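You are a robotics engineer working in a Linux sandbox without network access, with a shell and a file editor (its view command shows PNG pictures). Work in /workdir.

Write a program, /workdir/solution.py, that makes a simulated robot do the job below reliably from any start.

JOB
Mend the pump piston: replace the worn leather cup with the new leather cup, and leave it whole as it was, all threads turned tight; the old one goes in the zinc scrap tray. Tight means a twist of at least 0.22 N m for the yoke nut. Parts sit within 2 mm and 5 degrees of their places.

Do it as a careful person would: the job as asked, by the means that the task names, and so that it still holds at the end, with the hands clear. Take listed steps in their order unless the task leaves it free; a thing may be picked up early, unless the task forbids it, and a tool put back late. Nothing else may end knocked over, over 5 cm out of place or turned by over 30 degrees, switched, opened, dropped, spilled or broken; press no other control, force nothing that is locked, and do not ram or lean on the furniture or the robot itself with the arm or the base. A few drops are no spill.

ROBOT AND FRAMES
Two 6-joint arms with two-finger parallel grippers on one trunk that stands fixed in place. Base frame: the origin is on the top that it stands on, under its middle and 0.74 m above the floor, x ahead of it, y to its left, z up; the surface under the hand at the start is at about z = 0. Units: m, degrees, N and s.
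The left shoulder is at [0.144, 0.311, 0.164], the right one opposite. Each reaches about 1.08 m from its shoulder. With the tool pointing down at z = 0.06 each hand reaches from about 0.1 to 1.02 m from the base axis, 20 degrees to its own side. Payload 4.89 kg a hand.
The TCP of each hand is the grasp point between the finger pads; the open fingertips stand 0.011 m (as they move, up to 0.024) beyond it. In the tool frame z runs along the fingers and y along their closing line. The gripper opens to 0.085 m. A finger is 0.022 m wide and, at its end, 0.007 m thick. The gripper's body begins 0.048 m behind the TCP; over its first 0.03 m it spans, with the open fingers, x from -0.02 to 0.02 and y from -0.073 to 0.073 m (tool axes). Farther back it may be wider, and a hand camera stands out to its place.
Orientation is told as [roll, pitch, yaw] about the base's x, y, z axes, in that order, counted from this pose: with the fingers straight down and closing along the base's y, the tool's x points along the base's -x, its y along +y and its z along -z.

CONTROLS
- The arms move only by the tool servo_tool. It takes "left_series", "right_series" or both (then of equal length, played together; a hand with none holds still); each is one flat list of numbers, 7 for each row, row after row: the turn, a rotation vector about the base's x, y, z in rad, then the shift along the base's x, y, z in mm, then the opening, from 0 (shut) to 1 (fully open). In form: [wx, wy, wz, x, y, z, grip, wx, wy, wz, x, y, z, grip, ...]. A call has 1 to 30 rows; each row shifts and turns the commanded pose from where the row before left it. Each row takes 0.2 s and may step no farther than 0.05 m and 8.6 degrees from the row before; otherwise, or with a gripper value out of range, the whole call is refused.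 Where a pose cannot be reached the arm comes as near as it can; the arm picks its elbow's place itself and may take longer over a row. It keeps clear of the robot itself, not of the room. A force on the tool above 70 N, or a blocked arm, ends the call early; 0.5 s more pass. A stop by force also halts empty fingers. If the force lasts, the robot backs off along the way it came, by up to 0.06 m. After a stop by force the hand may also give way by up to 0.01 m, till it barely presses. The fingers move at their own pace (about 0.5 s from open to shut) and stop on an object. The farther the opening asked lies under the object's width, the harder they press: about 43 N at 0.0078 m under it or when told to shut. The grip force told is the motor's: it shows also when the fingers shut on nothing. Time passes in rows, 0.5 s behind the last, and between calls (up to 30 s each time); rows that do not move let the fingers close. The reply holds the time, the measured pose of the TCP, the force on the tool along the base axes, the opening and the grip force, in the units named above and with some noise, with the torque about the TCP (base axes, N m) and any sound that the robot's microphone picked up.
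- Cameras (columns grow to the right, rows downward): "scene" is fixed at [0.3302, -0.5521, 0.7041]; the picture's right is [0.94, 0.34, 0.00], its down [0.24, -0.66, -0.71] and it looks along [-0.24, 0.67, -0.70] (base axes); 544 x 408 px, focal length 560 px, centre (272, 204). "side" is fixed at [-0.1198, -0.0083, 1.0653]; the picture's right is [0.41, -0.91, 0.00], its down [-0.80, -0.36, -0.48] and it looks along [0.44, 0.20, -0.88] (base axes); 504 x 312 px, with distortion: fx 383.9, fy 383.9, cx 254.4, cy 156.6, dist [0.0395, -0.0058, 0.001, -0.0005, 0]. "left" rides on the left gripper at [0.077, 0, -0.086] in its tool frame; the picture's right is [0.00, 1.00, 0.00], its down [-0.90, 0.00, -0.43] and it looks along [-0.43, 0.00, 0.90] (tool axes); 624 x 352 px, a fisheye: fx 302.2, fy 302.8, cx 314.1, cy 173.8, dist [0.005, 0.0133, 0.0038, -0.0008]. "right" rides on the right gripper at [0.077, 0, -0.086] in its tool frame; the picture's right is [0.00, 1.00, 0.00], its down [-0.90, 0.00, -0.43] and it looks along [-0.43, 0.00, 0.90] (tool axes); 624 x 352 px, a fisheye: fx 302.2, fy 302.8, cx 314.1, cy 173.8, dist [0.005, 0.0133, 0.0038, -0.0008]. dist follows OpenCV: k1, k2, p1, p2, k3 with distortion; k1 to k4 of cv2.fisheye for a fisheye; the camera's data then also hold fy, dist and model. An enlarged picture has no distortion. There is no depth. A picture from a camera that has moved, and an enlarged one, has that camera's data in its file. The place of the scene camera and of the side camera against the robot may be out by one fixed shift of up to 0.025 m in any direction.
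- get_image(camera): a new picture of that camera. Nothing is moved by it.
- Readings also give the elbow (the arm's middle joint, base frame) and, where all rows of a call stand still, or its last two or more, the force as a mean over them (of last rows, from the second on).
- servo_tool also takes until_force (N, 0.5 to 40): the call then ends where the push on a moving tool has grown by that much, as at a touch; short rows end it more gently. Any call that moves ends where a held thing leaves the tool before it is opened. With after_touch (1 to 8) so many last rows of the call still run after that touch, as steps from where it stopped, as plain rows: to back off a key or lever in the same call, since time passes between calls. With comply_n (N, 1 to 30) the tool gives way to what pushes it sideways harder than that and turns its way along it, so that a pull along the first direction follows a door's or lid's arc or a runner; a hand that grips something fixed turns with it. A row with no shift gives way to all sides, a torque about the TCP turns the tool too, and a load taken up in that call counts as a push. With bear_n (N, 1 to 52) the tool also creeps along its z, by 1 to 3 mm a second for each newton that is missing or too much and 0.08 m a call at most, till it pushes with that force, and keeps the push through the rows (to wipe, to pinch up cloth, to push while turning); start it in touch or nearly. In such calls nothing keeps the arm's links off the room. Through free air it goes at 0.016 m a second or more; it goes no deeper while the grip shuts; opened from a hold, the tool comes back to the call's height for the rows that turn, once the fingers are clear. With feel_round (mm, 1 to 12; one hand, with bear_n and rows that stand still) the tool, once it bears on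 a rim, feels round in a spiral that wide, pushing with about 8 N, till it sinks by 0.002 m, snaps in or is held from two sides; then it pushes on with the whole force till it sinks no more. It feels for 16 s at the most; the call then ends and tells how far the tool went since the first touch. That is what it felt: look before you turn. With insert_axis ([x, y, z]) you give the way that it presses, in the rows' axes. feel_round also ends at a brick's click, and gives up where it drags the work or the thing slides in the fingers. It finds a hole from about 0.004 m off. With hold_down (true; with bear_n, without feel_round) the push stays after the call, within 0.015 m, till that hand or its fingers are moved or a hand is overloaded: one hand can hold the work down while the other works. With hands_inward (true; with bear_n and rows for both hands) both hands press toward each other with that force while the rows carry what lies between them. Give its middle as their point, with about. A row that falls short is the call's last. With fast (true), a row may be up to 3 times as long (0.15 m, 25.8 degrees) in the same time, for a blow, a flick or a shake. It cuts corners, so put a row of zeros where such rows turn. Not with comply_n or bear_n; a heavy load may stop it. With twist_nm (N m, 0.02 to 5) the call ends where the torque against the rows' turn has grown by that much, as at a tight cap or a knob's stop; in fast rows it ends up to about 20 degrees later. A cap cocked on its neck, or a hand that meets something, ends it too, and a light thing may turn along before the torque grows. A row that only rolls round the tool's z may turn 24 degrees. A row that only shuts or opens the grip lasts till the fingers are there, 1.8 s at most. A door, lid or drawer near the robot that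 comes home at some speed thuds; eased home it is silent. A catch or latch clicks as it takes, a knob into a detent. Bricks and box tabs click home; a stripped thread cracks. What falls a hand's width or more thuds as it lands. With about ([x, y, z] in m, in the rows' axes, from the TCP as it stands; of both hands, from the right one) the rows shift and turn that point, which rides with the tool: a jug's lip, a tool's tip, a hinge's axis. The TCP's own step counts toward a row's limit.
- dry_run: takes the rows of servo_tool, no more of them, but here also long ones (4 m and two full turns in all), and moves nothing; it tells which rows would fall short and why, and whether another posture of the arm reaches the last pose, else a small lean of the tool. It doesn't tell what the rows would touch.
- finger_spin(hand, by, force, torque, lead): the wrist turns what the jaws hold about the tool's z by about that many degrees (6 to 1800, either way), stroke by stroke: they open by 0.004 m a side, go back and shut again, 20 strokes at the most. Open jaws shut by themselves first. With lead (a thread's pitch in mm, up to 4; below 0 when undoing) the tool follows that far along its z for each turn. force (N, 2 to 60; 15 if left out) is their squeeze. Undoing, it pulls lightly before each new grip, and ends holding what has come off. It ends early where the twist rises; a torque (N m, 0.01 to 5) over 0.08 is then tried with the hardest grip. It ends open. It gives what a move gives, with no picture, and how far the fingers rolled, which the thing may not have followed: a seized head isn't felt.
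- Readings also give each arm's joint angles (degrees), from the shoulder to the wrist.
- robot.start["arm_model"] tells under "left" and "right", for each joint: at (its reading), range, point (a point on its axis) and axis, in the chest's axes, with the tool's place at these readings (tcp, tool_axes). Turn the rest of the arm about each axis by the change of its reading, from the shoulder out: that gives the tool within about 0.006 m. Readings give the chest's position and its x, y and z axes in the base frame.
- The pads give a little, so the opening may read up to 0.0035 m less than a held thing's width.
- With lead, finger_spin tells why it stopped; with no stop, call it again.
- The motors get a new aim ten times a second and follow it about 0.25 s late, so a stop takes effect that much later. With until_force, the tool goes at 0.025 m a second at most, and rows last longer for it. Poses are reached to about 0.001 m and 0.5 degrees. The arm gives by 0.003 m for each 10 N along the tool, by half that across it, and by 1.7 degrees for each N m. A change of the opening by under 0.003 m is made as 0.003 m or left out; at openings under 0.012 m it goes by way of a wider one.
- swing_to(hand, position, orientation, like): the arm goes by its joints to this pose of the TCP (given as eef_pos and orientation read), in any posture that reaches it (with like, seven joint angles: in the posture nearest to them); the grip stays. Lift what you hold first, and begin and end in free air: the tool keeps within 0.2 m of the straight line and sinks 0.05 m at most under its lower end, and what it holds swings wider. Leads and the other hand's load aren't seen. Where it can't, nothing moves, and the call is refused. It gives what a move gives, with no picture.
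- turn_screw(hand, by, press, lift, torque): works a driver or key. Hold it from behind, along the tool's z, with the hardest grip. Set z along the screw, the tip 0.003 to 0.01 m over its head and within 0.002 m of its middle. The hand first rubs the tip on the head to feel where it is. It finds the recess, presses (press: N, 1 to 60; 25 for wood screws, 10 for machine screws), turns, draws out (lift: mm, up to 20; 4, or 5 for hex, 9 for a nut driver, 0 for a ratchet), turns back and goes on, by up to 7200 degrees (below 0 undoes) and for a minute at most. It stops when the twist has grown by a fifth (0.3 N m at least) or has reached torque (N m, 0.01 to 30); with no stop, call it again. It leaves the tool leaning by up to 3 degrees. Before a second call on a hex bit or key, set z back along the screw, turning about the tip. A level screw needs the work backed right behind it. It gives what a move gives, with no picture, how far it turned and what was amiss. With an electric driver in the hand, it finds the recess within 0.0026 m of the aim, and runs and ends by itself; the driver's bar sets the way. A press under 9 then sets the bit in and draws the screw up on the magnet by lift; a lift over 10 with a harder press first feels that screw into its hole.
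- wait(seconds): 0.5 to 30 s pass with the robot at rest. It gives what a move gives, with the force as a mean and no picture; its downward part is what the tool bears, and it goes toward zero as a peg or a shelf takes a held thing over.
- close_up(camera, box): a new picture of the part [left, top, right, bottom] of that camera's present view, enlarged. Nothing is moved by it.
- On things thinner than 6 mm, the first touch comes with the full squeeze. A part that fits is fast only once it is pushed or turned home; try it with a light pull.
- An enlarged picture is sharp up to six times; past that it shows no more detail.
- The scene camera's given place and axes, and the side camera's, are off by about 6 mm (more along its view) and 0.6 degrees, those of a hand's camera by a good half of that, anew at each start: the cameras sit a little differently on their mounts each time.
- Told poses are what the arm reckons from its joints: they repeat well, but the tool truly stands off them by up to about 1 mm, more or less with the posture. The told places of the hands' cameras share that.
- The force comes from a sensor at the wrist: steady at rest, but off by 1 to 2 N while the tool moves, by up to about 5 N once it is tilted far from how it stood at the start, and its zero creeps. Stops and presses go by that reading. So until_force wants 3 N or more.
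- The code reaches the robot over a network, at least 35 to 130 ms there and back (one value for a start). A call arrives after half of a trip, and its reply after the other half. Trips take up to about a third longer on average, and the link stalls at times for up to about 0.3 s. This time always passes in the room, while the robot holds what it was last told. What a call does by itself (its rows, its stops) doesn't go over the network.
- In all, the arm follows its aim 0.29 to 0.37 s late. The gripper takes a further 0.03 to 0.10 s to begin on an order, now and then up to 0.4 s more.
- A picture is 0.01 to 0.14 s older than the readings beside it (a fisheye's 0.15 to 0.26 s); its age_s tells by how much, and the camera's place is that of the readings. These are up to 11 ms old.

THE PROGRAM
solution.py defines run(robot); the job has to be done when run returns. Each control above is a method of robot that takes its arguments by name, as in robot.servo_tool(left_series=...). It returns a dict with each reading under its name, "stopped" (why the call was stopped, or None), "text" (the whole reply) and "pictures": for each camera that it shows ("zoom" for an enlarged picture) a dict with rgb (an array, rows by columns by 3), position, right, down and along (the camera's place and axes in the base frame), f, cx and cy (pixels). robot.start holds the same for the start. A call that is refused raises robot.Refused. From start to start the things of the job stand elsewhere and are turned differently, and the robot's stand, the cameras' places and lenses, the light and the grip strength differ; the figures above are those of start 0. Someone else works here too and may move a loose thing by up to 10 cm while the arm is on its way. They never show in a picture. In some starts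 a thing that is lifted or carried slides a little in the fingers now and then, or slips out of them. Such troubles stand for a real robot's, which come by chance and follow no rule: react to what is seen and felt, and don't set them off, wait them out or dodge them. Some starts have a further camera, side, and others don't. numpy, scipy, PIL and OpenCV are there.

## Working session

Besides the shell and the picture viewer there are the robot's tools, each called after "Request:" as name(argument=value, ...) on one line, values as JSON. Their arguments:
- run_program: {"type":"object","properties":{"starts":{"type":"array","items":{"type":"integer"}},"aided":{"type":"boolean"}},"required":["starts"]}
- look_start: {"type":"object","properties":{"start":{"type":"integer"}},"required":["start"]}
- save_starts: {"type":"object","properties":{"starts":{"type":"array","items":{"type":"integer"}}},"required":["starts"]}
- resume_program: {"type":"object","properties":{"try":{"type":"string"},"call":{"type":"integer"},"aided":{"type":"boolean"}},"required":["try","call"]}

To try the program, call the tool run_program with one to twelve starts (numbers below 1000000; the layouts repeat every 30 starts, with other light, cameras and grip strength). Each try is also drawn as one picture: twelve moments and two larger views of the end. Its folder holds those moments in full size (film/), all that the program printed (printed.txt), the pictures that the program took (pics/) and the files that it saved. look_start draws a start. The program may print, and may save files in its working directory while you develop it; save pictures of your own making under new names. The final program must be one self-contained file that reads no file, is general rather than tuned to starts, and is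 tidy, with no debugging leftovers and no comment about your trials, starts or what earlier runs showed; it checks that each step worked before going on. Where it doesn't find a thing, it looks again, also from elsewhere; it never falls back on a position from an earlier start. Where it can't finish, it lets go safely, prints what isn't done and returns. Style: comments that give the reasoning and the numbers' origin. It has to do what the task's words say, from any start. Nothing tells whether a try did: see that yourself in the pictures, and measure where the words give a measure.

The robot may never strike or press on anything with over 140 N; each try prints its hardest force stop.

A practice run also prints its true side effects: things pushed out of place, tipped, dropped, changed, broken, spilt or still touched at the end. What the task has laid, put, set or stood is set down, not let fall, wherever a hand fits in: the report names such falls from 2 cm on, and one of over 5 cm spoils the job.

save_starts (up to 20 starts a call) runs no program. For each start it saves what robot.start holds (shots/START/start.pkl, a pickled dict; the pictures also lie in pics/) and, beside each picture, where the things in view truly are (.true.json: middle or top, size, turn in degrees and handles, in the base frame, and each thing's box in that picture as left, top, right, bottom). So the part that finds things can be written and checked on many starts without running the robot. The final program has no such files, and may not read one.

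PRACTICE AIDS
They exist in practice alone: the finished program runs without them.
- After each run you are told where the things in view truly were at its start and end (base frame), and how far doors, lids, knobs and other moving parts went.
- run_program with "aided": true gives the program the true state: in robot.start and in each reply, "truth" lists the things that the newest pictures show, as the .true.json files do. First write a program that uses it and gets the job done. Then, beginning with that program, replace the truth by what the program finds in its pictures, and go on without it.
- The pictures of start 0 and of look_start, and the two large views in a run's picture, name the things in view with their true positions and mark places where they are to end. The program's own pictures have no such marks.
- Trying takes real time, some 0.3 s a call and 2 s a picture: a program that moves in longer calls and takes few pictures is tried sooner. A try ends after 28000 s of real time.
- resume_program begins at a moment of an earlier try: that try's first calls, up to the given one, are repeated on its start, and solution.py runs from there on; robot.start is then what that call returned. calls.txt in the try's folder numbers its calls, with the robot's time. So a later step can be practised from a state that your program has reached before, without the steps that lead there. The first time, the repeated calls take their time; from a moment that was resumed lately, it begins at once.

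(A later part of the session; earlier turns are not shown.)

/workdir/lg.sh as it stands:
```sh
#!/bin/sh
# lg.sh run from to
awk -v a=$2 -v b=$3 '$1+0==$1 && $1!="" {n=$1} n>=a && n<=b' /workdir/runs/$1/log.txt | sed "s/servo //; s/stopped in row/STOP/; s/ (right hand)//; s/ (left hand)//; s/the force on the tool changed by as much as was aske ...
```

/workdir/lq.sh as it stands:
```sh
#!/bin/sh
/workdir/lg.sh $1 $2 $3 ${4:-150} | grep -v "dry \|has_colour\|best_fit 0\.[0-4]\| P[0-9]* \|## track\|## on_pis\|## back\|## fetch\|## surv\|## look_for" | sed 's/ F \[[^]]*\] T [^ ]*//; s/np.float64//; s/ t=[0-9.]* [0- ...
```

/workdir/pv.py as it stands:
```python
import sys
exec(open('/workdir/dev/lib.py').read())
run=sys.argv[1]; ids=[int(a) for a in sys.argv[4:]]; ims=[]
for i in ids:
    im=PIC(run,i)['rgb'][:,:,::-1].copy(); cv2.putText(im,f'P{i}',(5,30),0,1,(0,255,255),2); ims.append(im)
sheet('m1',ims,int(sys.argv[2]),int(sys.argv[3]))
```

Request:
resume_program(try="038_start47", call=490, aided=true)

```text
start 47: the program ran to its end; ended at 1296 s after 488 calls; force stops 0; side effects: none; picture: runs/040_start47/film.png
truly, at the start (base frame, m): new leather cup middle [0.276, 0.159, 0.009], turned -96.0 degrees; spreader ring middle [0.2, 0.0, 0.076], turned -90.0 degrees; yoke nut middle [0.2, 0.0, 0.11], turned -90.0 degrees; worn leather cup middle [0.2, 0.0, 0.067], turned -90.0 degrees; scrap top [0.2, -0.25, 0.004], turned -90.0 degrees; tool box lid middle [0.519, 0.45, 0.167], turned to -0.0 degrees (shut 0.0, open 105.0); oil can middle [0.42, -0.36, 0.093], turned -75.0 degrees; leaflet middle [0.517, -0.029, 0.133], turned -91.0 degrees; tool box middle [0.52, 0.45, 0.062], turned -92.0 degrees
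truly, at the end (base frame, m): new leather cup middle [0.2, 0.0, 0.067], turned -96.0 degrees; spreader ring middle [0.2, 0.0, 0.076], turned 179.0 degrees; yoke nut middle [0.2, 0.0, 0.11], turned -91.0 degrees; worn leather cup middle [0.2, -0.252, 0.013], turned -3.0 degrees; scrap top [0.2, -0.25, 0.004], turned -90.0 degrees; zinc scrap tray middle [0.2, -0.25, 0.011], turned -90.0 degrees; leaflet middle [0.517, -0.029, 0.133], turned -91.0 degrees
truly, parts that move: tool box lid turns from 0 (shut) to 105 (open) degrees: -0 at the start, -0 to -0 on the way, -0 at the end
1, 50, 46, 23] | h0.2 n-178.6 [14, 60, 57, 56] | h-0.1 n-178.5 [65, 34, 32, 33] | h-0.4 n-178.7 [46, 38, 39, 39] | h-1.0 n-179.0 [54, 27, 24, 21] | h-1.5 n-179.2 [62, 55, 54, 77] | h-1.9 n-179.6 [58, 55, 53, 79] | h-2.3 n-179.7 [45, 39, 37, 35] | h-2.8 n-179.9 [61, 58, 55, 52] | h-3.2 n179.7 [62, 85, 81, 81] | h-3.6 n179.5 [61, 57, 37, 35] | h-5.4 n175.4 [-6, -10, 5, -9] end 175.2
[788 t=1105.8] start nut 175.1 hand -5.4 | h-5.3 n175.4 [23, 22, 23, 23] | h-4.9 n175.6 [-9, -22, -20, -19] | h-4.6 n175.7 [-14, -11, -10, -24] | h-4.4 n175.6 [-31, -14, -12, -13] | h-3.9 n175.8 [-31, -34, -31, -30] | h-3.5 n175.9 [-46, -48, -45, -43] | h-3.1 n176.2 [-46, -44, -40, -45] | h-2.7 n176.5 [-52, -65, -56, -53] | h-2.0 n177.0 [-67, -59, -52, -49] | h-1.8 n177.3 [-51, -50, -50, -48] | h-1.2 n177.6 [-61, -59, -56, -56] | h-0.6 n178.4 [-43, -40, -41, -43] | h-0.0 n179.1 [-49, -44, -38, -31] | h0.3 n179.5 [-47, -43, -44, -42] | h1.2 n-179.6 [-41, -38, -33, -32] | h1.8 n-179.2 [-31, -28, -28, -26] | h2.1 n-178.8 [-43, -41, -40, -37] | h2.6 n-178.3 [-40, -35, -31, -33] | h3.0 n-178.0 [-44, -40, -36, -38] | h3.6 n-177.1 [-31, -25, -22, -21] | h4.5 n-176.0 [-3, 2, -7, 1] | h4.9 n-175.5 [-14, -10, -7, -3] | h5.1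 n-175.3 [-22, -27, -25, -17] | h6.1 n-174.3 [-18, -1, -9, 1] | h6.6 n-173.6 [-2, -2, -3, 2] | h7.1 n-173.1 [-4, -7, 4, -5] | h7.5 n-172.6 [0, 0, -5, 1] | h7.9 n-172.3 [-3, -3, -9, -3] | h8.5 n-171.6 [-4, -5, -1, -7] | h9.0 n-171.2 [-5, -3, 4, -4] end -170.9
[978 t=1296.1] start nut -170.9 hand 8.5 | h8.4 n-171.6 [2, 1, -9, -7] | h7.9 n-172.1 [-5, -3, 2, -2] | h6.8 n-173.4 [-10, 4, 4, -13] | h6.3 n-173.9 [3, 3, -2, -9] | h5.8 n-174.3 [-9, -5, -7, 4] | h4.9 n-175.3 [2, -2, 3, 1] | h4.4 n-176.0 [-12, -6, 4, 0] | h4.0 n-175.9 [30, 26, 27, 23] | h3.1 n-176.7 [8, 21, 15, -5] | h2.3 n-177.3 [13, 8, 28, 26] | h1.9 n-177.1 [57, 52, 20, 50] | h1.5 n-177.4 [58, 58, 55, 28] | h0.9 n-177.8 [29, 22, 21, 39] | h0.3 n-177.9 [51, 46, 45, 22] | h-0.3 n-178.5 [52, 47, 46, 78] | h-0.9 n-178.6 [100, 96, 94, 71] | h-1.8 n-178.7 [100, 88, 83, 81] | h-2.2 n-179.0 [38, 67, 63, 63] | h-3.1 n-179.2 [94, 86, 36, 35] | h-3.5 n-179.5 [98, 93, 91, 82] | h-4.4 n-179.9 [109, 72, 68, 65] | h-5.4 n-179.9 [58, 56, 48, 41] | h-6.1 n179.6 [39, 34, 29, 34] | h-6.7 n179.6 [89, 85, 80, 81] | h-7.3 n179.4 [84, 83, 59, 57] | h-8.0 n179.3 [63, 64, 58, 58] | h-8.7 n179.1 [72, 71, 69, 66] | h-9.5 n179.0 [66, 83, 60, 58] | h-10.2 n178.9 [84, 82, 76, 75] | h-11.0 n178.6 [86, 42, 37, 35] end 178.5
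cpu 53 robot 1296.1
```

```bash
cd /workdir && grep -ci "crack\|click" runs/040_start47/log.txt; ./lq.sh 038_start37 340 390 170 | tail -22; grep -n "P[0-9]* close_up left" runs/038_start37/log.txt | cut -c1-30
```

```text
0
    return _persist(self,step,*a)
  File "solution.py",line 1529,in persist
    step(*arguments)
    ~~~~^^^^^^^^^^^^
  File "solution.py",line 1602,in g
    r=f(*a,**k)
  File "solution.py",line 1352,in screw_on
    self.track_down(NUT)
    ~~~~~~~~~~~~~~~^^^^^
  File "solution.py",line 1602,in g
    r=f(*a,**k)
  File "solution.py",line 1215,in track_down
    pose = self.on_piston(part)
  File "solution.py",line 1602,in g
    r=f(*a,**k)
  File "solution.py",line 1081,in on_piston
    seat = upright(self.hand.axis,part.seat,self.piston.yaw)
  File "solution.py",line 81,in upright
    return Pose(np.array([xy[0],xy[1],z],float),turn(yaw=yaw))
                          ~~^^^
TypeError: 'NoneType' object is not subscriptable

588:380 P68 close_up left [235
591:382 P69 close_up left [219
594:384 P70 close_up left [220
597:386 P71 close_up left [221
600:388 P72 close_up left [238
```

```bash
cd /workdir && sed -n 582,604p runs/038_start37/log.txt | cut -c1-150; python pv.py 038_start37 5 300 68 69 70 71 72
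```

```text
    choose None
376 servo r t=553.9 30 [-333.8, -385.3, 550.0] g47  -> [-133.3, -286.2, 681.1] [-0.1, -0.1, 113.0] F [-0.4, 0.6, 0.7] T 0.0 47.3 0.0
377 servo r t=555.2 3 [-32.2, -62.9, 0.0] g47  -> [-164.9, -348.2, 680.8] [-0.3, 0.0, 130.0] F [-1.3, 0.1, 0.3] T -0.01 47.3 0.0
378 servo l t=559.8 20 [335.7, -138.6, 0.0] g85  -> [169.6, 210.5, 679.6] [-0.3, 0.2, -30.2] F [-1.2, -1.5, 0.0] T -0.01 85.3 0.0
## calibrate
379 servo l t=564.1 18 [30.7, -110.4, -469.9] g85  -> [200.2, 101.2, 210.1] [0.1, 0.1, 44.5] F [-0.6, 0.0, 0.4] T -0.01 85.3 0.0
380 P68 close_up left [235, 62, 391, 217]
    best_fit 0.61 [200.5, 92.5, 7.9] [0.0, 0.0, -0.3] tilt 0 n1
381 servo l t=566.1 4 [0.1, -0.4, -45.0] g85  -> [200.4, 100.5, 164.7] [0.1, 0.1, 44.5] F [-1.6, -0.9, 0.8] T 0.0 85.3 0.1
382 P69 close_up left [219, 68, 409, 258]
    best_fit 0.63 [200.7, 93.6, 7.7] [0.0, 0.0, -0.3] tilt 0 n1
383 servo l t=570.6 16 [0.0, -0.2, 0.1] g85  -> [200.2, 100.4, 164.5] [0.0, 0.1, -45.0] F [-0.2, -0.4, 0.7] T 0.0 85.3 0.0
384 P70 close_up left [220, 70, 409, 260]
    best_fit 0.61 [193.0, 99.5, 7.4] [0.0, 0.0, -0.3] tilt 0 n1
385 servo l t=575.0 16 [0.1, -0.2, 0.1] g85  -> [200.1, 100.3, 164.8] [0.0, -0.2, -135.3] F [-1.5, 0.1, 0.3] T -0.01 85.3 0.0
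386 P71 close_up left [221, 69, 411, 258]
    best_fit 0.56 [200.4, 108.2, 9.1] [0.0, 0.0, -0.3] tilt 0 n1
387 servo l t=577.2 4 [0.1, -0.1, 45.0] g85  -> [200.2, 100.1, 209.5] [0.0, -0.2, -135.2] F [-1.0, -1.1, 0.2] T -0.02 85.3 0.0
388 P72 close_up left [238, 62, 393, 218]
    best_fit 0.63 [200.3, 108.0, 8.4] [0.0, 0.0, -0.3] tilt 0 n1
PRINT Setback: the pictures of the piston do not agree.
## back_off
389 servo l t=579.3 1 [0.0, 0.0, 0.0] g85 {'until_force': 25} -> [200.2, 100.1, 209.5] [0.0, -0.2, -135.2] F [-1.4, -1.4, 0.1] T -0.01 85.3 0.1
```

View /workdir/pics/m1.png

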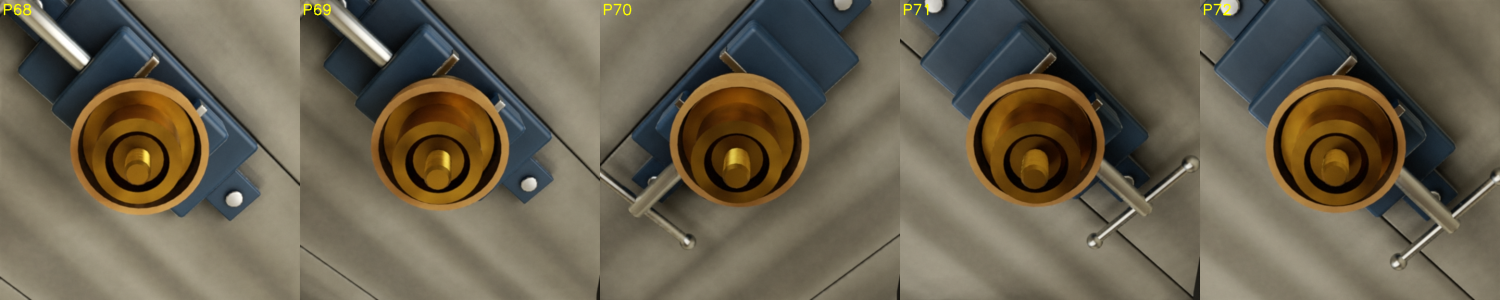

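```bash
cd /workdir; ls; wc -l src/*.py; cat mk.sh; cat src/a_head.py src/b_shapes.py
```

```text
__pycache__
dev
lg.sh
lq.sh
mk.sh
mont.py
pics
pn.py
pv.py
runs
shots
solution.py
src
src_v1
src_v2
src_v3
src_v4
start0
summ.py
   82 src/a_head.py
  177 src/b_shapes.py
  178 src/c_vision.py
  175 src/d_find.py
  203 src/e_hand.py
  417 src/f_job.py
  332 src/g_steps.py
 1564 total
#!/bin/sh
cd /workdir
if [ "$1" = final ]; then cat src/*.py > solution.py; else cat src/*.py dev/wrap.py "$@" > solution.py; fi
python -m py_compile solution.py && (python -m pyflakes solution.py 2>/dev/null; wc -l solution.py)
"""Replace the worn leather cup of a pump piston that stands in a vice.

From the bottom up the piston is: brass body with boss and stud, leather cup (mouth up),
spreader ring (flange down), yoke nut. The program unscrews the nut, sets nut and ring on the
bench, lays the worn cup in the tray, fits the new cup, and puts ring and nut back.

Everything is found with the hand cameras, by fitting the edges of 3-D models to the pictures.
Lengths are in metres and angles in degrees unless a comment says otherwise.
"""
from collections import deque, namedtuple
from itertools import islice, product

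import cv2
import numpy as np
from scipy import ndimage
from scipy.spatial import cKDTree
from scipy.spatial.transform import Rotation

MM = 0.001
UP = np.array([0.0, 0.0, 1.0])


class GiveUp(Exception):
    """A step could not be done, even after trying again."""


class Setback(Exception):
    """A step went wrong in a way that is worth another try."""


class OutOfReach(Setback):
    """A thing can't be seen or reached. That seldom changes, so it is worth fewer tries."""


def turn(roll=0.0, pitch=0.0, yaw=0.0):
    return Rotation.from_euler("xyz", [roll, pitch, yaw], degrees=True).as_matrix()


def unit(v):
    return v / np.maximum(np.linalg.norm(v, axis=-1, keepdims=True), 1e-12)


def wrap(angle, period=360.0):
    return (angle + period / 2) % period - period / 2


def apart(a, b):
    """Distance between two points as seen from above."""
    return float(np.hypot(a[0] - b[0], a[1] - b[1]))


class Pose(namedtuple("Pose", "p axes")):
    """A frame: its origin and its three axes as columns. a @ b is b given in the frame a."""

    def __matmul__(self, other):
        return Pose(self.p + self.axes @ other.p, self.axes @ other.axes)

    def inverse(self):
        return Pose(-self.axes.T @ self.p, self.axes.T)

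    def apply(self, points):
        return points @ self.axes.T + self.p

    def nudged(self, step):
        """Shifted by step[:3] and turned about its origin by the rotation vector step[3:] (rad)."""
        return Pose(self.p + step[:3], Rotation.from_rotvec(step[3:]).as_matrix() @ self.axes)

    @property
    def tilt(self):
        return float(np.degrees(np.arccos(np.clip(self.axes[2, 2], -1, 1))))

    @property
    def yaw(self):
        return float(np.degrees(np.arctan2(-self.axes[0, 1], self.axes[1, 1])))


ORIGIN = Pose(np.zeros(3), np.eye(3))


def upright(xy, z=0.0, yaw=0.0):
    return Pose(np.array([xy[0], xy[1], z], float), turn(yaw=yaw))


# ---------------------------------------------------------------------------------------------
# Models of the things
# ---------------------------------------------------------------------------------------------

def loft(rings):
    """Outward-facing quads between successive rings of points; the last ring joins the first."""
    a = np.asarray(rings, float)
    b = np.roll(a, -1, axis=0)
    return np.stack([a, np.roll(a, -1, axis=1), np.roll(b, -1, axis=1), b], 2).reshape(-1, 4, 3)


def lathe(profile, sides=32):
    """A turned solid from its closed, anticlockwise (radius, height) profile."""
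    angle = np.arange(sides) * 2 * np.pi / sides
    return loft([np.c_[r * np.cos(angle), r * np.sin(angle), np.full(sides, z)]
                 for r, z in profile])


def block(half_x, half_y, profile):
    """A block with round corners: a turned solid with its quarters drawn apart."""
    angle = np.radians(np.arange(15, 360, 30))
    arc = np.c_[np.cos(angle), np.sin(angle)] / np.cos(angle[0])
    return loft([np.c_[r * arc + (r > 0) * np.sign(arc) * [half_x, half_y], np.full(12, z)]
                 for r, z in profile])


def box(half_x, y_from, y_to, top):
    profile = [(0, 0), (1, 0), (1, top), (0, top)]
    return block(half_x - 1, (y_to - y_from) / 2 - 1, profile) + [0, (y_from + y_to) / 2, 0]


class Shape:
    """A solid made of quads (given in mm); it tells which of its edges a camera would see."""

    def __init__(self, *solids):
        quads = np.concatenate(solids) * MM
        normals = np.cross(quads[:, 2] - quads[:, 0], quads[:, 3] - quads[:, 1])
        solid = np.linalg.norm(normals, axis=1) > 1e-12
        self.quads, self.normals = quads[solid], unit(normals[solid])
        self.points = np.unique(self.quads.reshape(-1, 3).round(7), axis=0)
        self.middle = (self.points.min(0) + self.points.max(0)) / 2
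        self.radius = np.linalg.norm(self.points - self.middle, axis=1).max()
        faces = {}
        for index, quad in enumerate(self.quads.round(7).tolist()):
            for a, b in zip(quad, quad[1:] + quad[:1]):
                if a != b:
                    faces.setdefault(tuple(sorted((tuple(a), tuple(b)))), []).append(index)
        self.ends = np.array([edge for edge, pair in faces.items() if len(pair) == 2])
        self.sides = np.array([pair for pair in faces.values() if len(pair) == 2])
        # Faces that meet at over 40 degrees differ enough in shade to show a line.
        self.crease = np.prod(self.normals[self.sides], axis=1).sum(1) < np.cos(np.radians(40))

    def edges(self, pose, eye, count=320):
        """Up to count points on the visible creases and outline, and the edges' directions."""
        eye = pose.inverse().apply(eye)
        front = ((eye - self.quads[:, 0]) * self.normals).sum(1) > 0
        facing = front[self.sides].sum(1)
        ends = self.ends[(facing == 1) | (self.crease & (facing == 2))]
        along = ends[:, 1] - ends[:, 0]
        length = np.linalg.norm(along, axis=1)
        run = np.cumsum(length)
        marks = (np.arange(count) + 0.5) * run[-1] / count
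        edge = np.searchsorted(run, marks)
        points = ends[edge, 1] - along[edge] * ((run[edge] - marks) / length[edge])[:, None]
        # A point is hidden if, seen from the eye, it is a positive mix of a triangle's corners
        # whose shares add up to more than one.
        quads = self.quads[front] - eye
        triangles = np.concatenate([quads[:, :3], quads[:, [0, 2, 3]]])
        triangles = triangles[np.abs(np.linalg.det(triangles)) > 1e-13]
        shares = (points - eye) @ np.linalg.inv(triangles)
        seen = ~((shares.min(2) > -1e-9) & (shares.sum(2) > 1.001)).any(0)
        return points[seen], unit(along[edge][seen])

    def lowest(self, pose):
        return pose.apply(self.points)[:, 2].min()

    def resting(self, axes, spot):
        """The pose with these axes that has its middle over a spot and just touches its level."""
        x, y, _ = axes @ self.middle
        return Pose(spot - [x, y, (self.points @ axes[2]).min()], axes)


def yoke_nut():
    """A twelve-sided nut that carries two lugs with a pin between them, along its y."""
    body = lathe([(5.3, 0), (18, 0), (18, 16), (5.3, 16)], 12)
    lug = block(5.4, 1.4, [(0, 16), (1.5, 16), (1.5, 38.9), (1.1, 39.6), (0.4, 40), (0, 40)])
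    pin = lathe([(0, -11), (3.95, -11), (3.95, 11), (0, 11)], 16) @ turn(roll=90).T
    return np.concatenate([body, lug + [0, 13.8, 0], lug - [0, 13.8, 0], pin + [0, 0, 33]])


# Tests on a colour's warmth and lightness against the bench's (see tint), set about half way
# between the values of the thing and of the bench.
def is_warm(warmth, lightness):
    return warmth > 0.35


def is_dark(warmth, lightness):
    return (lightness < -0.5) & (warmth > -0.4) & (warmth < 0.35)


def is_grey(warmth, lightness):
    return (lightness > -0.8) & (warmth > -0.45) & (warmth < 0.25)


class Thing:
    """A thing's model. period is the turn about its axis after which it looks the same."""

    def __init__(self, name, solid, colour, period=0):
        self.name, self.solid, self.colour, self.period = name, solid, colour, period
        self.shape = Shape(solid)
        self.height = self.shape.points[:, 2].max()
        self.radius = np.hypot(*self.shape.points[:, :2].T).max()

    def turns(self, pose):
        """The pose, turned about the upright in small steps as far as that shows."""
        step = 10 if self.radius < 0.04 else 5
        yaws = np.arange(-self.period / 2, self.period / 2, step) if self.period else [0]
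        return [Pose(pose.p, turn(yaw=yaw) @ pose.axes) for yaw in yaws]


class Part(Thing):
    """A part of the piston. All lengths are given in mm.

    seat: the height of its foot in the finished piston. grip: the height of the TCP over its
    foot in a grasp from above. waist: the height at which to take it when it has fallen over.
    width: its width between the pads. squeeze: the opening asked for to carry it.
    ways: how its shape lets it lie on its side, each as a tilt and a turn about its own axis.
    """

    def __init__(self, name, solid, colour, seat, grip, waist, width, squeeze, ways, period=0):
        super().__init__(name, solid, colour, period)
        self.seat, self.grip, self.waist = seat * MM, grip * MM, waist * MM
        self.width, self.squeeze = width * MM, squeeze * MM
        self.ways = [(0, 0), (180, 0)] + ways
        # Up to this tilt it rocks back onto its foot, as its weight lies below its middle.
        self.tipping = np.degrees(np.arctan2(self.radius, 0.45 * self.height))


# Dimensions in mm, measured in enlarged pictures. Each origin is the middle of the thing's foot;
# the body's is on the bench under it.
BODY = lathe([(0, 49), (25, 49), (25, 58), (12, 58), (12, 84), (10, 86), (5, 86), (5, 100.4),
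              (3.8, 101.6), (0, 101.6)])
CUP = lathe([(12.7, 0), (26.6, 0), (28.1, 8.5), (28.5, 17), (25.4, 17), (24.1, 3.8), (12.7, 3.8)])
SPREADER = lathe([(12.4, 0), (23.5, 0), (23.5, 6), (17.45, 6), (17.45, 28), (12.4, 28)])
BOSS_TOP, STUD_TOP = 86 * MM, 102 * MM

# The fingertips stand 18 to 22 mm beyond the TCP at these widths, so with these grip heights they
# end 4 mm over what lies below: the body's flange, the cup's rim, the ring.
# Metal gets the full squeeze, the hardened worn cup some 15 N, and the soft new one some 4 N,
# which leaves it nearly round.
WORN = Part("worn leather cup", CUP, is_dark,
            seat=58, grip=22, waist=9, width=56, squeeze=50, ways=[(90, 0)])
NEW = Part("new leather cup", CUP, is_warm,
           seat=58, grip=22, waist=9, width=56, squeeze=52.5, ways=[(90, 0)])
RING = Part("spreader ring", SPREADER, is_warm,
            seat=62, grip=39, waist=23, width=35, squeeze=20, ways=[(105, 0)])
NUT = Part("yoke nut", yoke_nut(), is_grey, period=180,
           seat=90, grip=26, waist=12, width=36, squeeze=24,
           # on both lugs, on one lug, or on a flat
           ways=[(113, 0), (102, 15), (102, -15)] + [(90, spin) for spin in range(15, 180, 30)])

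TRAY = Thing("scrap tray", block(47, 57, [(0, 0), (7.5, 0), (7.5, 22), (6, 22), (6, 3), (0, 3)]),
             is_grey, 180)
TRAY_FLOOR = 4 * MM

# The vice (plate, feet, jaws, screw, tommy bar) is bolted down along the bench, round the piston.
VICE = Shape(box(29, -60, 60, 10), box(12, -82, 82, 8), box(25, -35, 35, 45),
             box(5, -85, -35, 38), box(41, -86, -77, 37))
POST = Shape(lathe([(0, 0), (60, 0), (60, 150), (0, 150)]))  # the foot of the robot's camera post


def piston(stack):
    """The body with these parts on it, as one thing."""
    solid = np.concatenate([BODY] + [part.solid + [0, 0, part.seat / MM] for part in stack])
    return Thing("piston", solid, is_warm, 180 if NUT in stack else 0)
```

```bash
cd /workdir; cat src/g_steps.py
```

```text
# ---------------------------------------------------------------------------------------------
# The job
# ---------------------------------------------------------------------------------------------

PITCH = 1.5 * MM  # the stud is an M10, with a right-hand thread
# The wrist's reading of a twist flickers by some 0.2 N m and a stop comes at its first peak, so
# that much and more is added to the 0.22 asked for. A weak grip may slide sooner: then less will do.
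TWISTS = (0.5, 0.5, 0.5, 0.5, 0.42, 0.42)
STROKES = 18      # half turns: more than the 12 mm that the stud reaches into the nut can take
TRIES = 15        # for each step


def in_tray(pose, tray):
    """Whether a cup lies flat within the tray's walls."""
    x, y, z = tray.inverse().apply(pose.apply(WORN.shape.middle))
    return abs(x) < 0.03 and abs(y) < 0.04 and askew(WORN, pose.axes) < 10 and z < TRAY.height


class Job(Workplace):
    """The steps of the job. Each can be begun again from whatever a setback has left."""

    def __init__(self, robot):
        super().__init__(robot)
        self.first_yaw = None  # how the yoke pointed before the job

    def get_ready(self):
        if self.idle.move(*self.idle.way_round(PARKED)):
            raise Setback("the idle arm was stopped on its way")
        self.piston = self.find(piston(self.stack))
        self.where = {thing: self.find(thing) for thing in (NEW, TRAY)}
        self.use(self.hands_for(self.piston.p, self.where[TRAY].p)[0])
        self.calibrate()
        self.map_bench()

    # The nut

    def round_nut(self, side):
        """Bring the open fingers round the nut on the stud, with the pads on its lugs and room
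        for a stroke that undoes it (side -1) or does it up (1). Returns its height over its seat."""
        hand = self.hand
        middle = hand.heading(hand.axis) + 45 * side
        hand.opening = NUT.width + 0.02
        self.travel(place(hand.axis, TRAVEL, middle + wrap(self.piston.yaw - middle, 180)))
        height = self.nut_height()
        yaw = middle + wrap(self.piston.yaw - middle, 180)
        self.go(place(hand.axis, TRAVEL, yaw))
        self.go(place(hand.axis, NUT.seat + height + NUT.grip, yaw), until_force=6)
        return height

    def nut_height(self):
        pose = self.on_piston(NUT)
        if pose is None:
            self.stack.remove(NUT)
            raise Setback("the yoke nut is not seen squarely on the stud")
        self.piston = upright(self.piston.p, 0, pose.yaw)
        return pose.p[2] - NUT.seat

    def grip_nut(self):
        self.hand.fingers(NUT.squeeze)
        if not self.hand.holding:
            raise Setback("the fingers have not closed on the yoke nut")

    def turn_nut(self, by, angle=23.0, **feel):
        """Turn the gripped nut, angle degrees a row, following its thread. True if stopped."""
        hand = self.hand
        end = place(hand.axis, hand.aim[2] + by / 360 * PITCH, hand.aim[5] + by)
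        return self.feel(end, angle=angle, fast=angle > 8, **feel)

    def turn_back(self, height, yaw, pause=0):
        """Let go of the nut, which stands height over its seat, and turn the hand to this yaw."""
        self.hand.fingers(NUT.width + 0.011)
        where = place(self.hand.axis, NUT.seat + height + NUT.grip, yaw)
        self.go(where, angle=23, fast=True, pause=pause)

    def thread_holds(self):
        """Pull lightly on the gripped nut; the way is well over what arm and pads give."""
        return self.feel(changed(self.hand.aim, dz=12 * MM), until_force=8, step=2 * MM)

    def unscrew(self):
        """Undo the nut by half turns, until a light pull finds it free."""
        hand = self.hand
        heading = hand.heading(hand.axis)
        height = self.round_nut(-1)
        if self.first_yaw is None:
            self.first_yaw = self.piston.yaw
        for _ in range(STROKES):
            self.grip_nut()
            rise = (heading + 90 - hand.aim[5]) / 360 * PITCH
            if height < 0.4 * MM:  # a tight nut is broken loose slowly
                self.turn_nut(40, angle=5)
            if self.turn_nut(heading + 90 - hand.aim[5]):
                raise Setback("the yoke nut does not turn")
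            height += rise
            # It can't be free before it has risen by half of the stud's 12 mm in it.
            if height > 6 * MM and not self.thread_holds():
                self.held, self.grasp = NUT, upright((0, 0), -NUT.grip)
                return
            height = min(height, 10 * MM)
            self.turn_back(height, heading - 90)
        raise Setback("the yoke nut does not come off")

    def start_nut(self):
        """Set the nut on the stud and turn it under a light push; a pull shows it has caught."""
        hand = self.hand
        # The thread is a whole number of turns long and tightening adds some 10 degrees, so from
        # this yaw the yoke ends pointing much as it did at first.
        middle = hand.heading(hand.axis) + 65
        home = self.line_up(middle + wrap(self.first_yaw + 10 - self.grasp.yaw - middle, 180))
        if not self.feel(changed(home, dz=4 * MM), until_force=5, step=2 * MM):
            raise Setback("the yoke nut does not meet the stud")
        self.go(hand.aim, hand.aim, hand.aim, changed(hand.aim, dyaw=-90), bear_n=5)
        if not self.thread_holds():
            raise Setback("the yoke nut has not caught the thread")
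        self.piston = upright(self.piston.p, 0, hand.aim[5] + self.grasp.yaw)
        self.let_go()
        self.stack.append(NUT)

    def screw_on(self):
        self.track_down(NUT)
        if NUT in self.stack and self.round_nut(-1) > 1.5 * MM:
            self.lift_off(NUT)  # a nut that fell onto the stud, or jammed on it, may be cocked
        if NUT not in self.stack:
            if not self.held:
                self.fetch(NUT)
            self.start_nut()
        hand = self.hand
        heading = hand.heading(hand.axis)
        height = self.round_nut(1)
        for _ in range(STROKES):
            self.grip_nut()
            by = heading - 90 - hand.aim[5]
            height = max(height + by / 360 * PITCH, 0)
            # A stop comes 0.3 s late, so the last turn before the seat is made slowly. The free
            # nut turns with some 0.05 N m.
            if self.turn_nut(by, angle=23 if height > PITCH else 8, twist_nm=0.15):
                break
            self.turn_back(height, heading + 90)
        self.tighten()
        self.go(changed(hand.aim, z=TRAVEL), step=0.02)

    def seated_yaw(self, yaw):
        """Let go, look from this yaw that the nut is down on its seat, and return its own yaw."""
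        self.turn_back(0, yaw, pause=2)
        if self.nut_height() > 1.2 * MM:
            raise Setback("the yoke nut has stopped short of its seat")
        return yaw + wrap(self.piston.yaw - yaw, 180)

    def tighten(self):
        """Twist the seated nut until the wrist has felt the torque, and a further twist is seen
        to turn it no more. The pads may slide round it, so they go back to the lugs each time."""
        yaw, felt = self.seated_yaw(self.hand.aim[5]), False
        for count, twist in enumerate(TWISTS):
            felt |= "torque" in self.hand.spin(by=60, force=60, torque=twist, lead=PITCH / MM)
            before, yaw = yaw, self.seated_yaw(yaw)
            if count and felt and abs(yaw - before) < 3:
                return
        raise Setback("the yoke nut does not get tight")

    # Taking apart

    def lift_off(self, part, yaw=None):
        """Take the top part off the piston."""
        hand = self.hand
        if part is NUT:
            self.unscrew()
        else:
            hand.opening = part.width + 0.02
            where = self.over_piston(hand.aim[5] if yaw is None else yaw)
            self.travel(where)
            pose = self.on_piston(part)
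            if pose is None:
                self.stack.remove(part)
                raise Setback(f"the {part.name} is not seen squarely on the piston")
            self.go(changed(where, z=pose.p[2] + part.grip + 0.03))
            self.go(changed(where, z=pose.p[2] + part.grip), until_force=6)
            self.close_on(part, pose)
        self.stack.remove(part)
        self.go(changed(hand.aim, z=STUD_TOP + part.grip + 0.01), until_force=40)

    def take_off(self, part):
        """See that this part is off the piston and lies on the bench, out of the way."""
        self.track_down(part)
        if part in self.stack:
            self.lift_off(part)
        elif min(apart(self.where[part].p, pose.p) for pose in (self.piston, self.where[TRAY])) < 0.07:
            self.pick_up(part, self.piston.p)
        if self.held:
            self.put_aside()
        if part not in self.where:
            raise Setback(f"the {part.name} does not stand where it was set")

    def reach_into_tray(self, hands, grasp):
        """The place of a hand that, holding the worn cup in this way, lays it flat in the tray."""
        floor = self.where[TRAY].p + TRAY_FLOOR * UP
        ways = [turn(0, lean, yaw) @ grasp.axes for lean in LEANS for yaw in range(0, 360, 30)]
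        flattest = min(askew(WORN, axes) for axes in ways)
        options = [(askew(WORN, axes) / 12, WORN.shape.resting(axes, floor) @ grasp.inverse(),
                    WORN.width + 0.013)
                   for axes in ways if askew(WORN, axes) < flattest + 35]
        return self.arrange(hands, options, self.room())

    def scrap_worn_cup(self):
        self.track_down(WORN)
        if WORN in self.where and in_tray(self.where[WORN], self.where[TRAY]):
            return
        if WORN in self.stack:
            hands = self.hands_for(self.piston.p, self.where[TRAY].p)
            self.lift_off(WORN, self.reach_into_tray(hands, upright((0, 0), -WORN.grip))[5])
        else:
            self.pick_up(WORN, self.where[TRAY].p)
        # The tray may be moved while the hand is on its way: see that it is right below. The cup
        # hides a part of it and shades the rest, so less support than usual will do.
        for _ in range(3):
            where = self.reach_into_tray([self.hand], self.grasp)
            self.travel(changed(where, z=TRAVEL))
            support, tray = match(self.hand.picture(), TRAY, self.where[TRAY], 0.12)
            if support > SURE / 2 and apart(tray.p, self.where[TRAY].p) < 0.015:
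                pose = self.set_down(where, tray.p * [1, 1, 0] + TRAY_FLOOR * UP)
                if pose is None or not in_tray(pose, tray):
                    raise Setback("the worn cup is not seen in the tray")
                self.where[WORN] = pose
                return
            self.where[TRAY] = self.find(TRAY)
        raise Setback("the tray is not seen below the hand")

    # Putting together

    def line_up(self, yaw):
        """Bring the held part over the stud; returns the hand's place with the part on its seat."""
        hand, part = self.hand, self.held
        self.travel(place(hand.axis, STUD_TOP + part.grip + 0.024, yaw))
        if (not self.look_in_hand() or self.grasp.tilt > 12
                or np.linalg.norm(self.grasp.p + part.grip * UP) > 8 * MM):
            raise Setback(f"the {part.name} has slid too far in the fingers")
        seat = upright(hand.axis, part.seat, yaw + self.grasp.yaw)
        home = hand.place_of(seat @ self.grasp.inverse(), yaw)
        self.go(changed(home, dz=STUD_TOP - part.seat + 4 * MM), until_force=6)
        return home

    def seated(self, part):
        """Whether the part is seen on its seat, well within the 2 mm and 5 degrees allowed."""
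        pose = self.on_piston(part)
        return pose is not None and abs(pose.p[2] - part.seat) < 1.3 * MM and pose.tilt < 3

    def put_on(self, part):
        """Lower the cup or the ring over stud and boss onto its seat."""
        self.track_down(part)
        if part not in self.stack:
            self.fetch(part)
        elif self.seated(part):
            return
        else:
            self.lift_off(part)
        hand = self.hand
        home = self.line_up(self.over_piston(hand.aim[5])[5])
        self.go(changed(home, dz=BOSS_TOP - part.seat + 3 * MM), until_force=6)
        self.feel(changed(home, dz=-1.5 * MM), until_force=7, step=3 * MM)
        if hand.aim[2] > home[2] + 0.012:  # it has caught on the edge of the boss
            self.feel(hand.aim, pause=2, bear_n=8, feel_round=3)
        if hand.aim[2] > home[2] + 0.012:
            raise Setback(f"the {part.name} does not go over the boss")
        self.let_go()
        self.stack.append(part)
        self.go(changed(hand.aim, dz=0.03), step=0.015, pause=2)
        if not self.seated(part):
            raise Setback(f"the {part.name} does not sit on its seat")

    def check_tray(self):
        """Someone else works here too: see from above that the worn cup still lies in the tray."""
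        self.where.pop(WORN, None)
        self.where[TRAY] = self.find(TRAY)
        self.where[WORN] = self.find(WORN)
        self.scrap_worn_cup()

    # Setbacks

    def back_off(self):
        """Lift the hand clear, and set down what it still holds."""
        hand = self.hand
        if not self.held and hand.holding:
            self.let_go()
        clear = changed(hand.aim, z=max(hand.aim[2], TRAVEL))
        if self.feel(clear, until_force=25):  # what won't come up is held by something else
            self.let_go()
            self.go(clear, until_force=25)
        if self.held:
            self.put_aside()

    def persist(self, step, *arguments):
        """Do a step, beginning it again after each setback."""
        setbacks = []
        while len(setbacks) < TRIES and sum(isinstance(s, OutOfReach) for s in setbacks) < 3:
            try:
                if setbacks:
                    self.back_off()
                step(*arguments)
                return
            except (Setback, self.robot.Refused) as setback:
                setbacks.append(setback)
                print(f"Setback: {setback}.")
        raise GiveUp(setbacks[-1])

    def withdraw(self):
        """End with empty hands, clear of everything."""
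        try:
            self.back_off()
        except (Setback, self.robot.Refused):
            if self.held:  # it can't be carried off: lower it onto whatever is below
                self.hand.move(changed(self.hand.aim, z=TIP), until_force=5)
            self.let_go()
        self.hand.move(changed(self.hand.aim, z=max(self.hand.aim[2], 0.25)))


def run(robot):
    job = Job(robot)
    steps = [("find the piston, the new cup and the tray", job.get_ready),
             ("take off the yoke nut", job.take_off, NUT),
             ("take off the spreader ring", job.take_off, RING),
             ("lay the worn cup in the tray", job.scrap_worn_cup),
             ("fit the new cup", job.put_on, NEW),
             ("put back the spreader ring", job.put_on, RING),
             ("screw the yoke nut tight", job.screw_on),
             ("check that the worn cup is still in the tray", job.check_tray)]
    try:
        while steps:
            job.persist(*steps[0][1:])
            steps.pop(0)
        print("Done: new cup fitted, ring and nut back on and tight, worn cup in the tray.")
    except GiveUp as reason:
        print(f"Gave up: {reason}. Not done: " + "; ".join(step[0] for step in steps) + ".")
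    job.withdraw()
```

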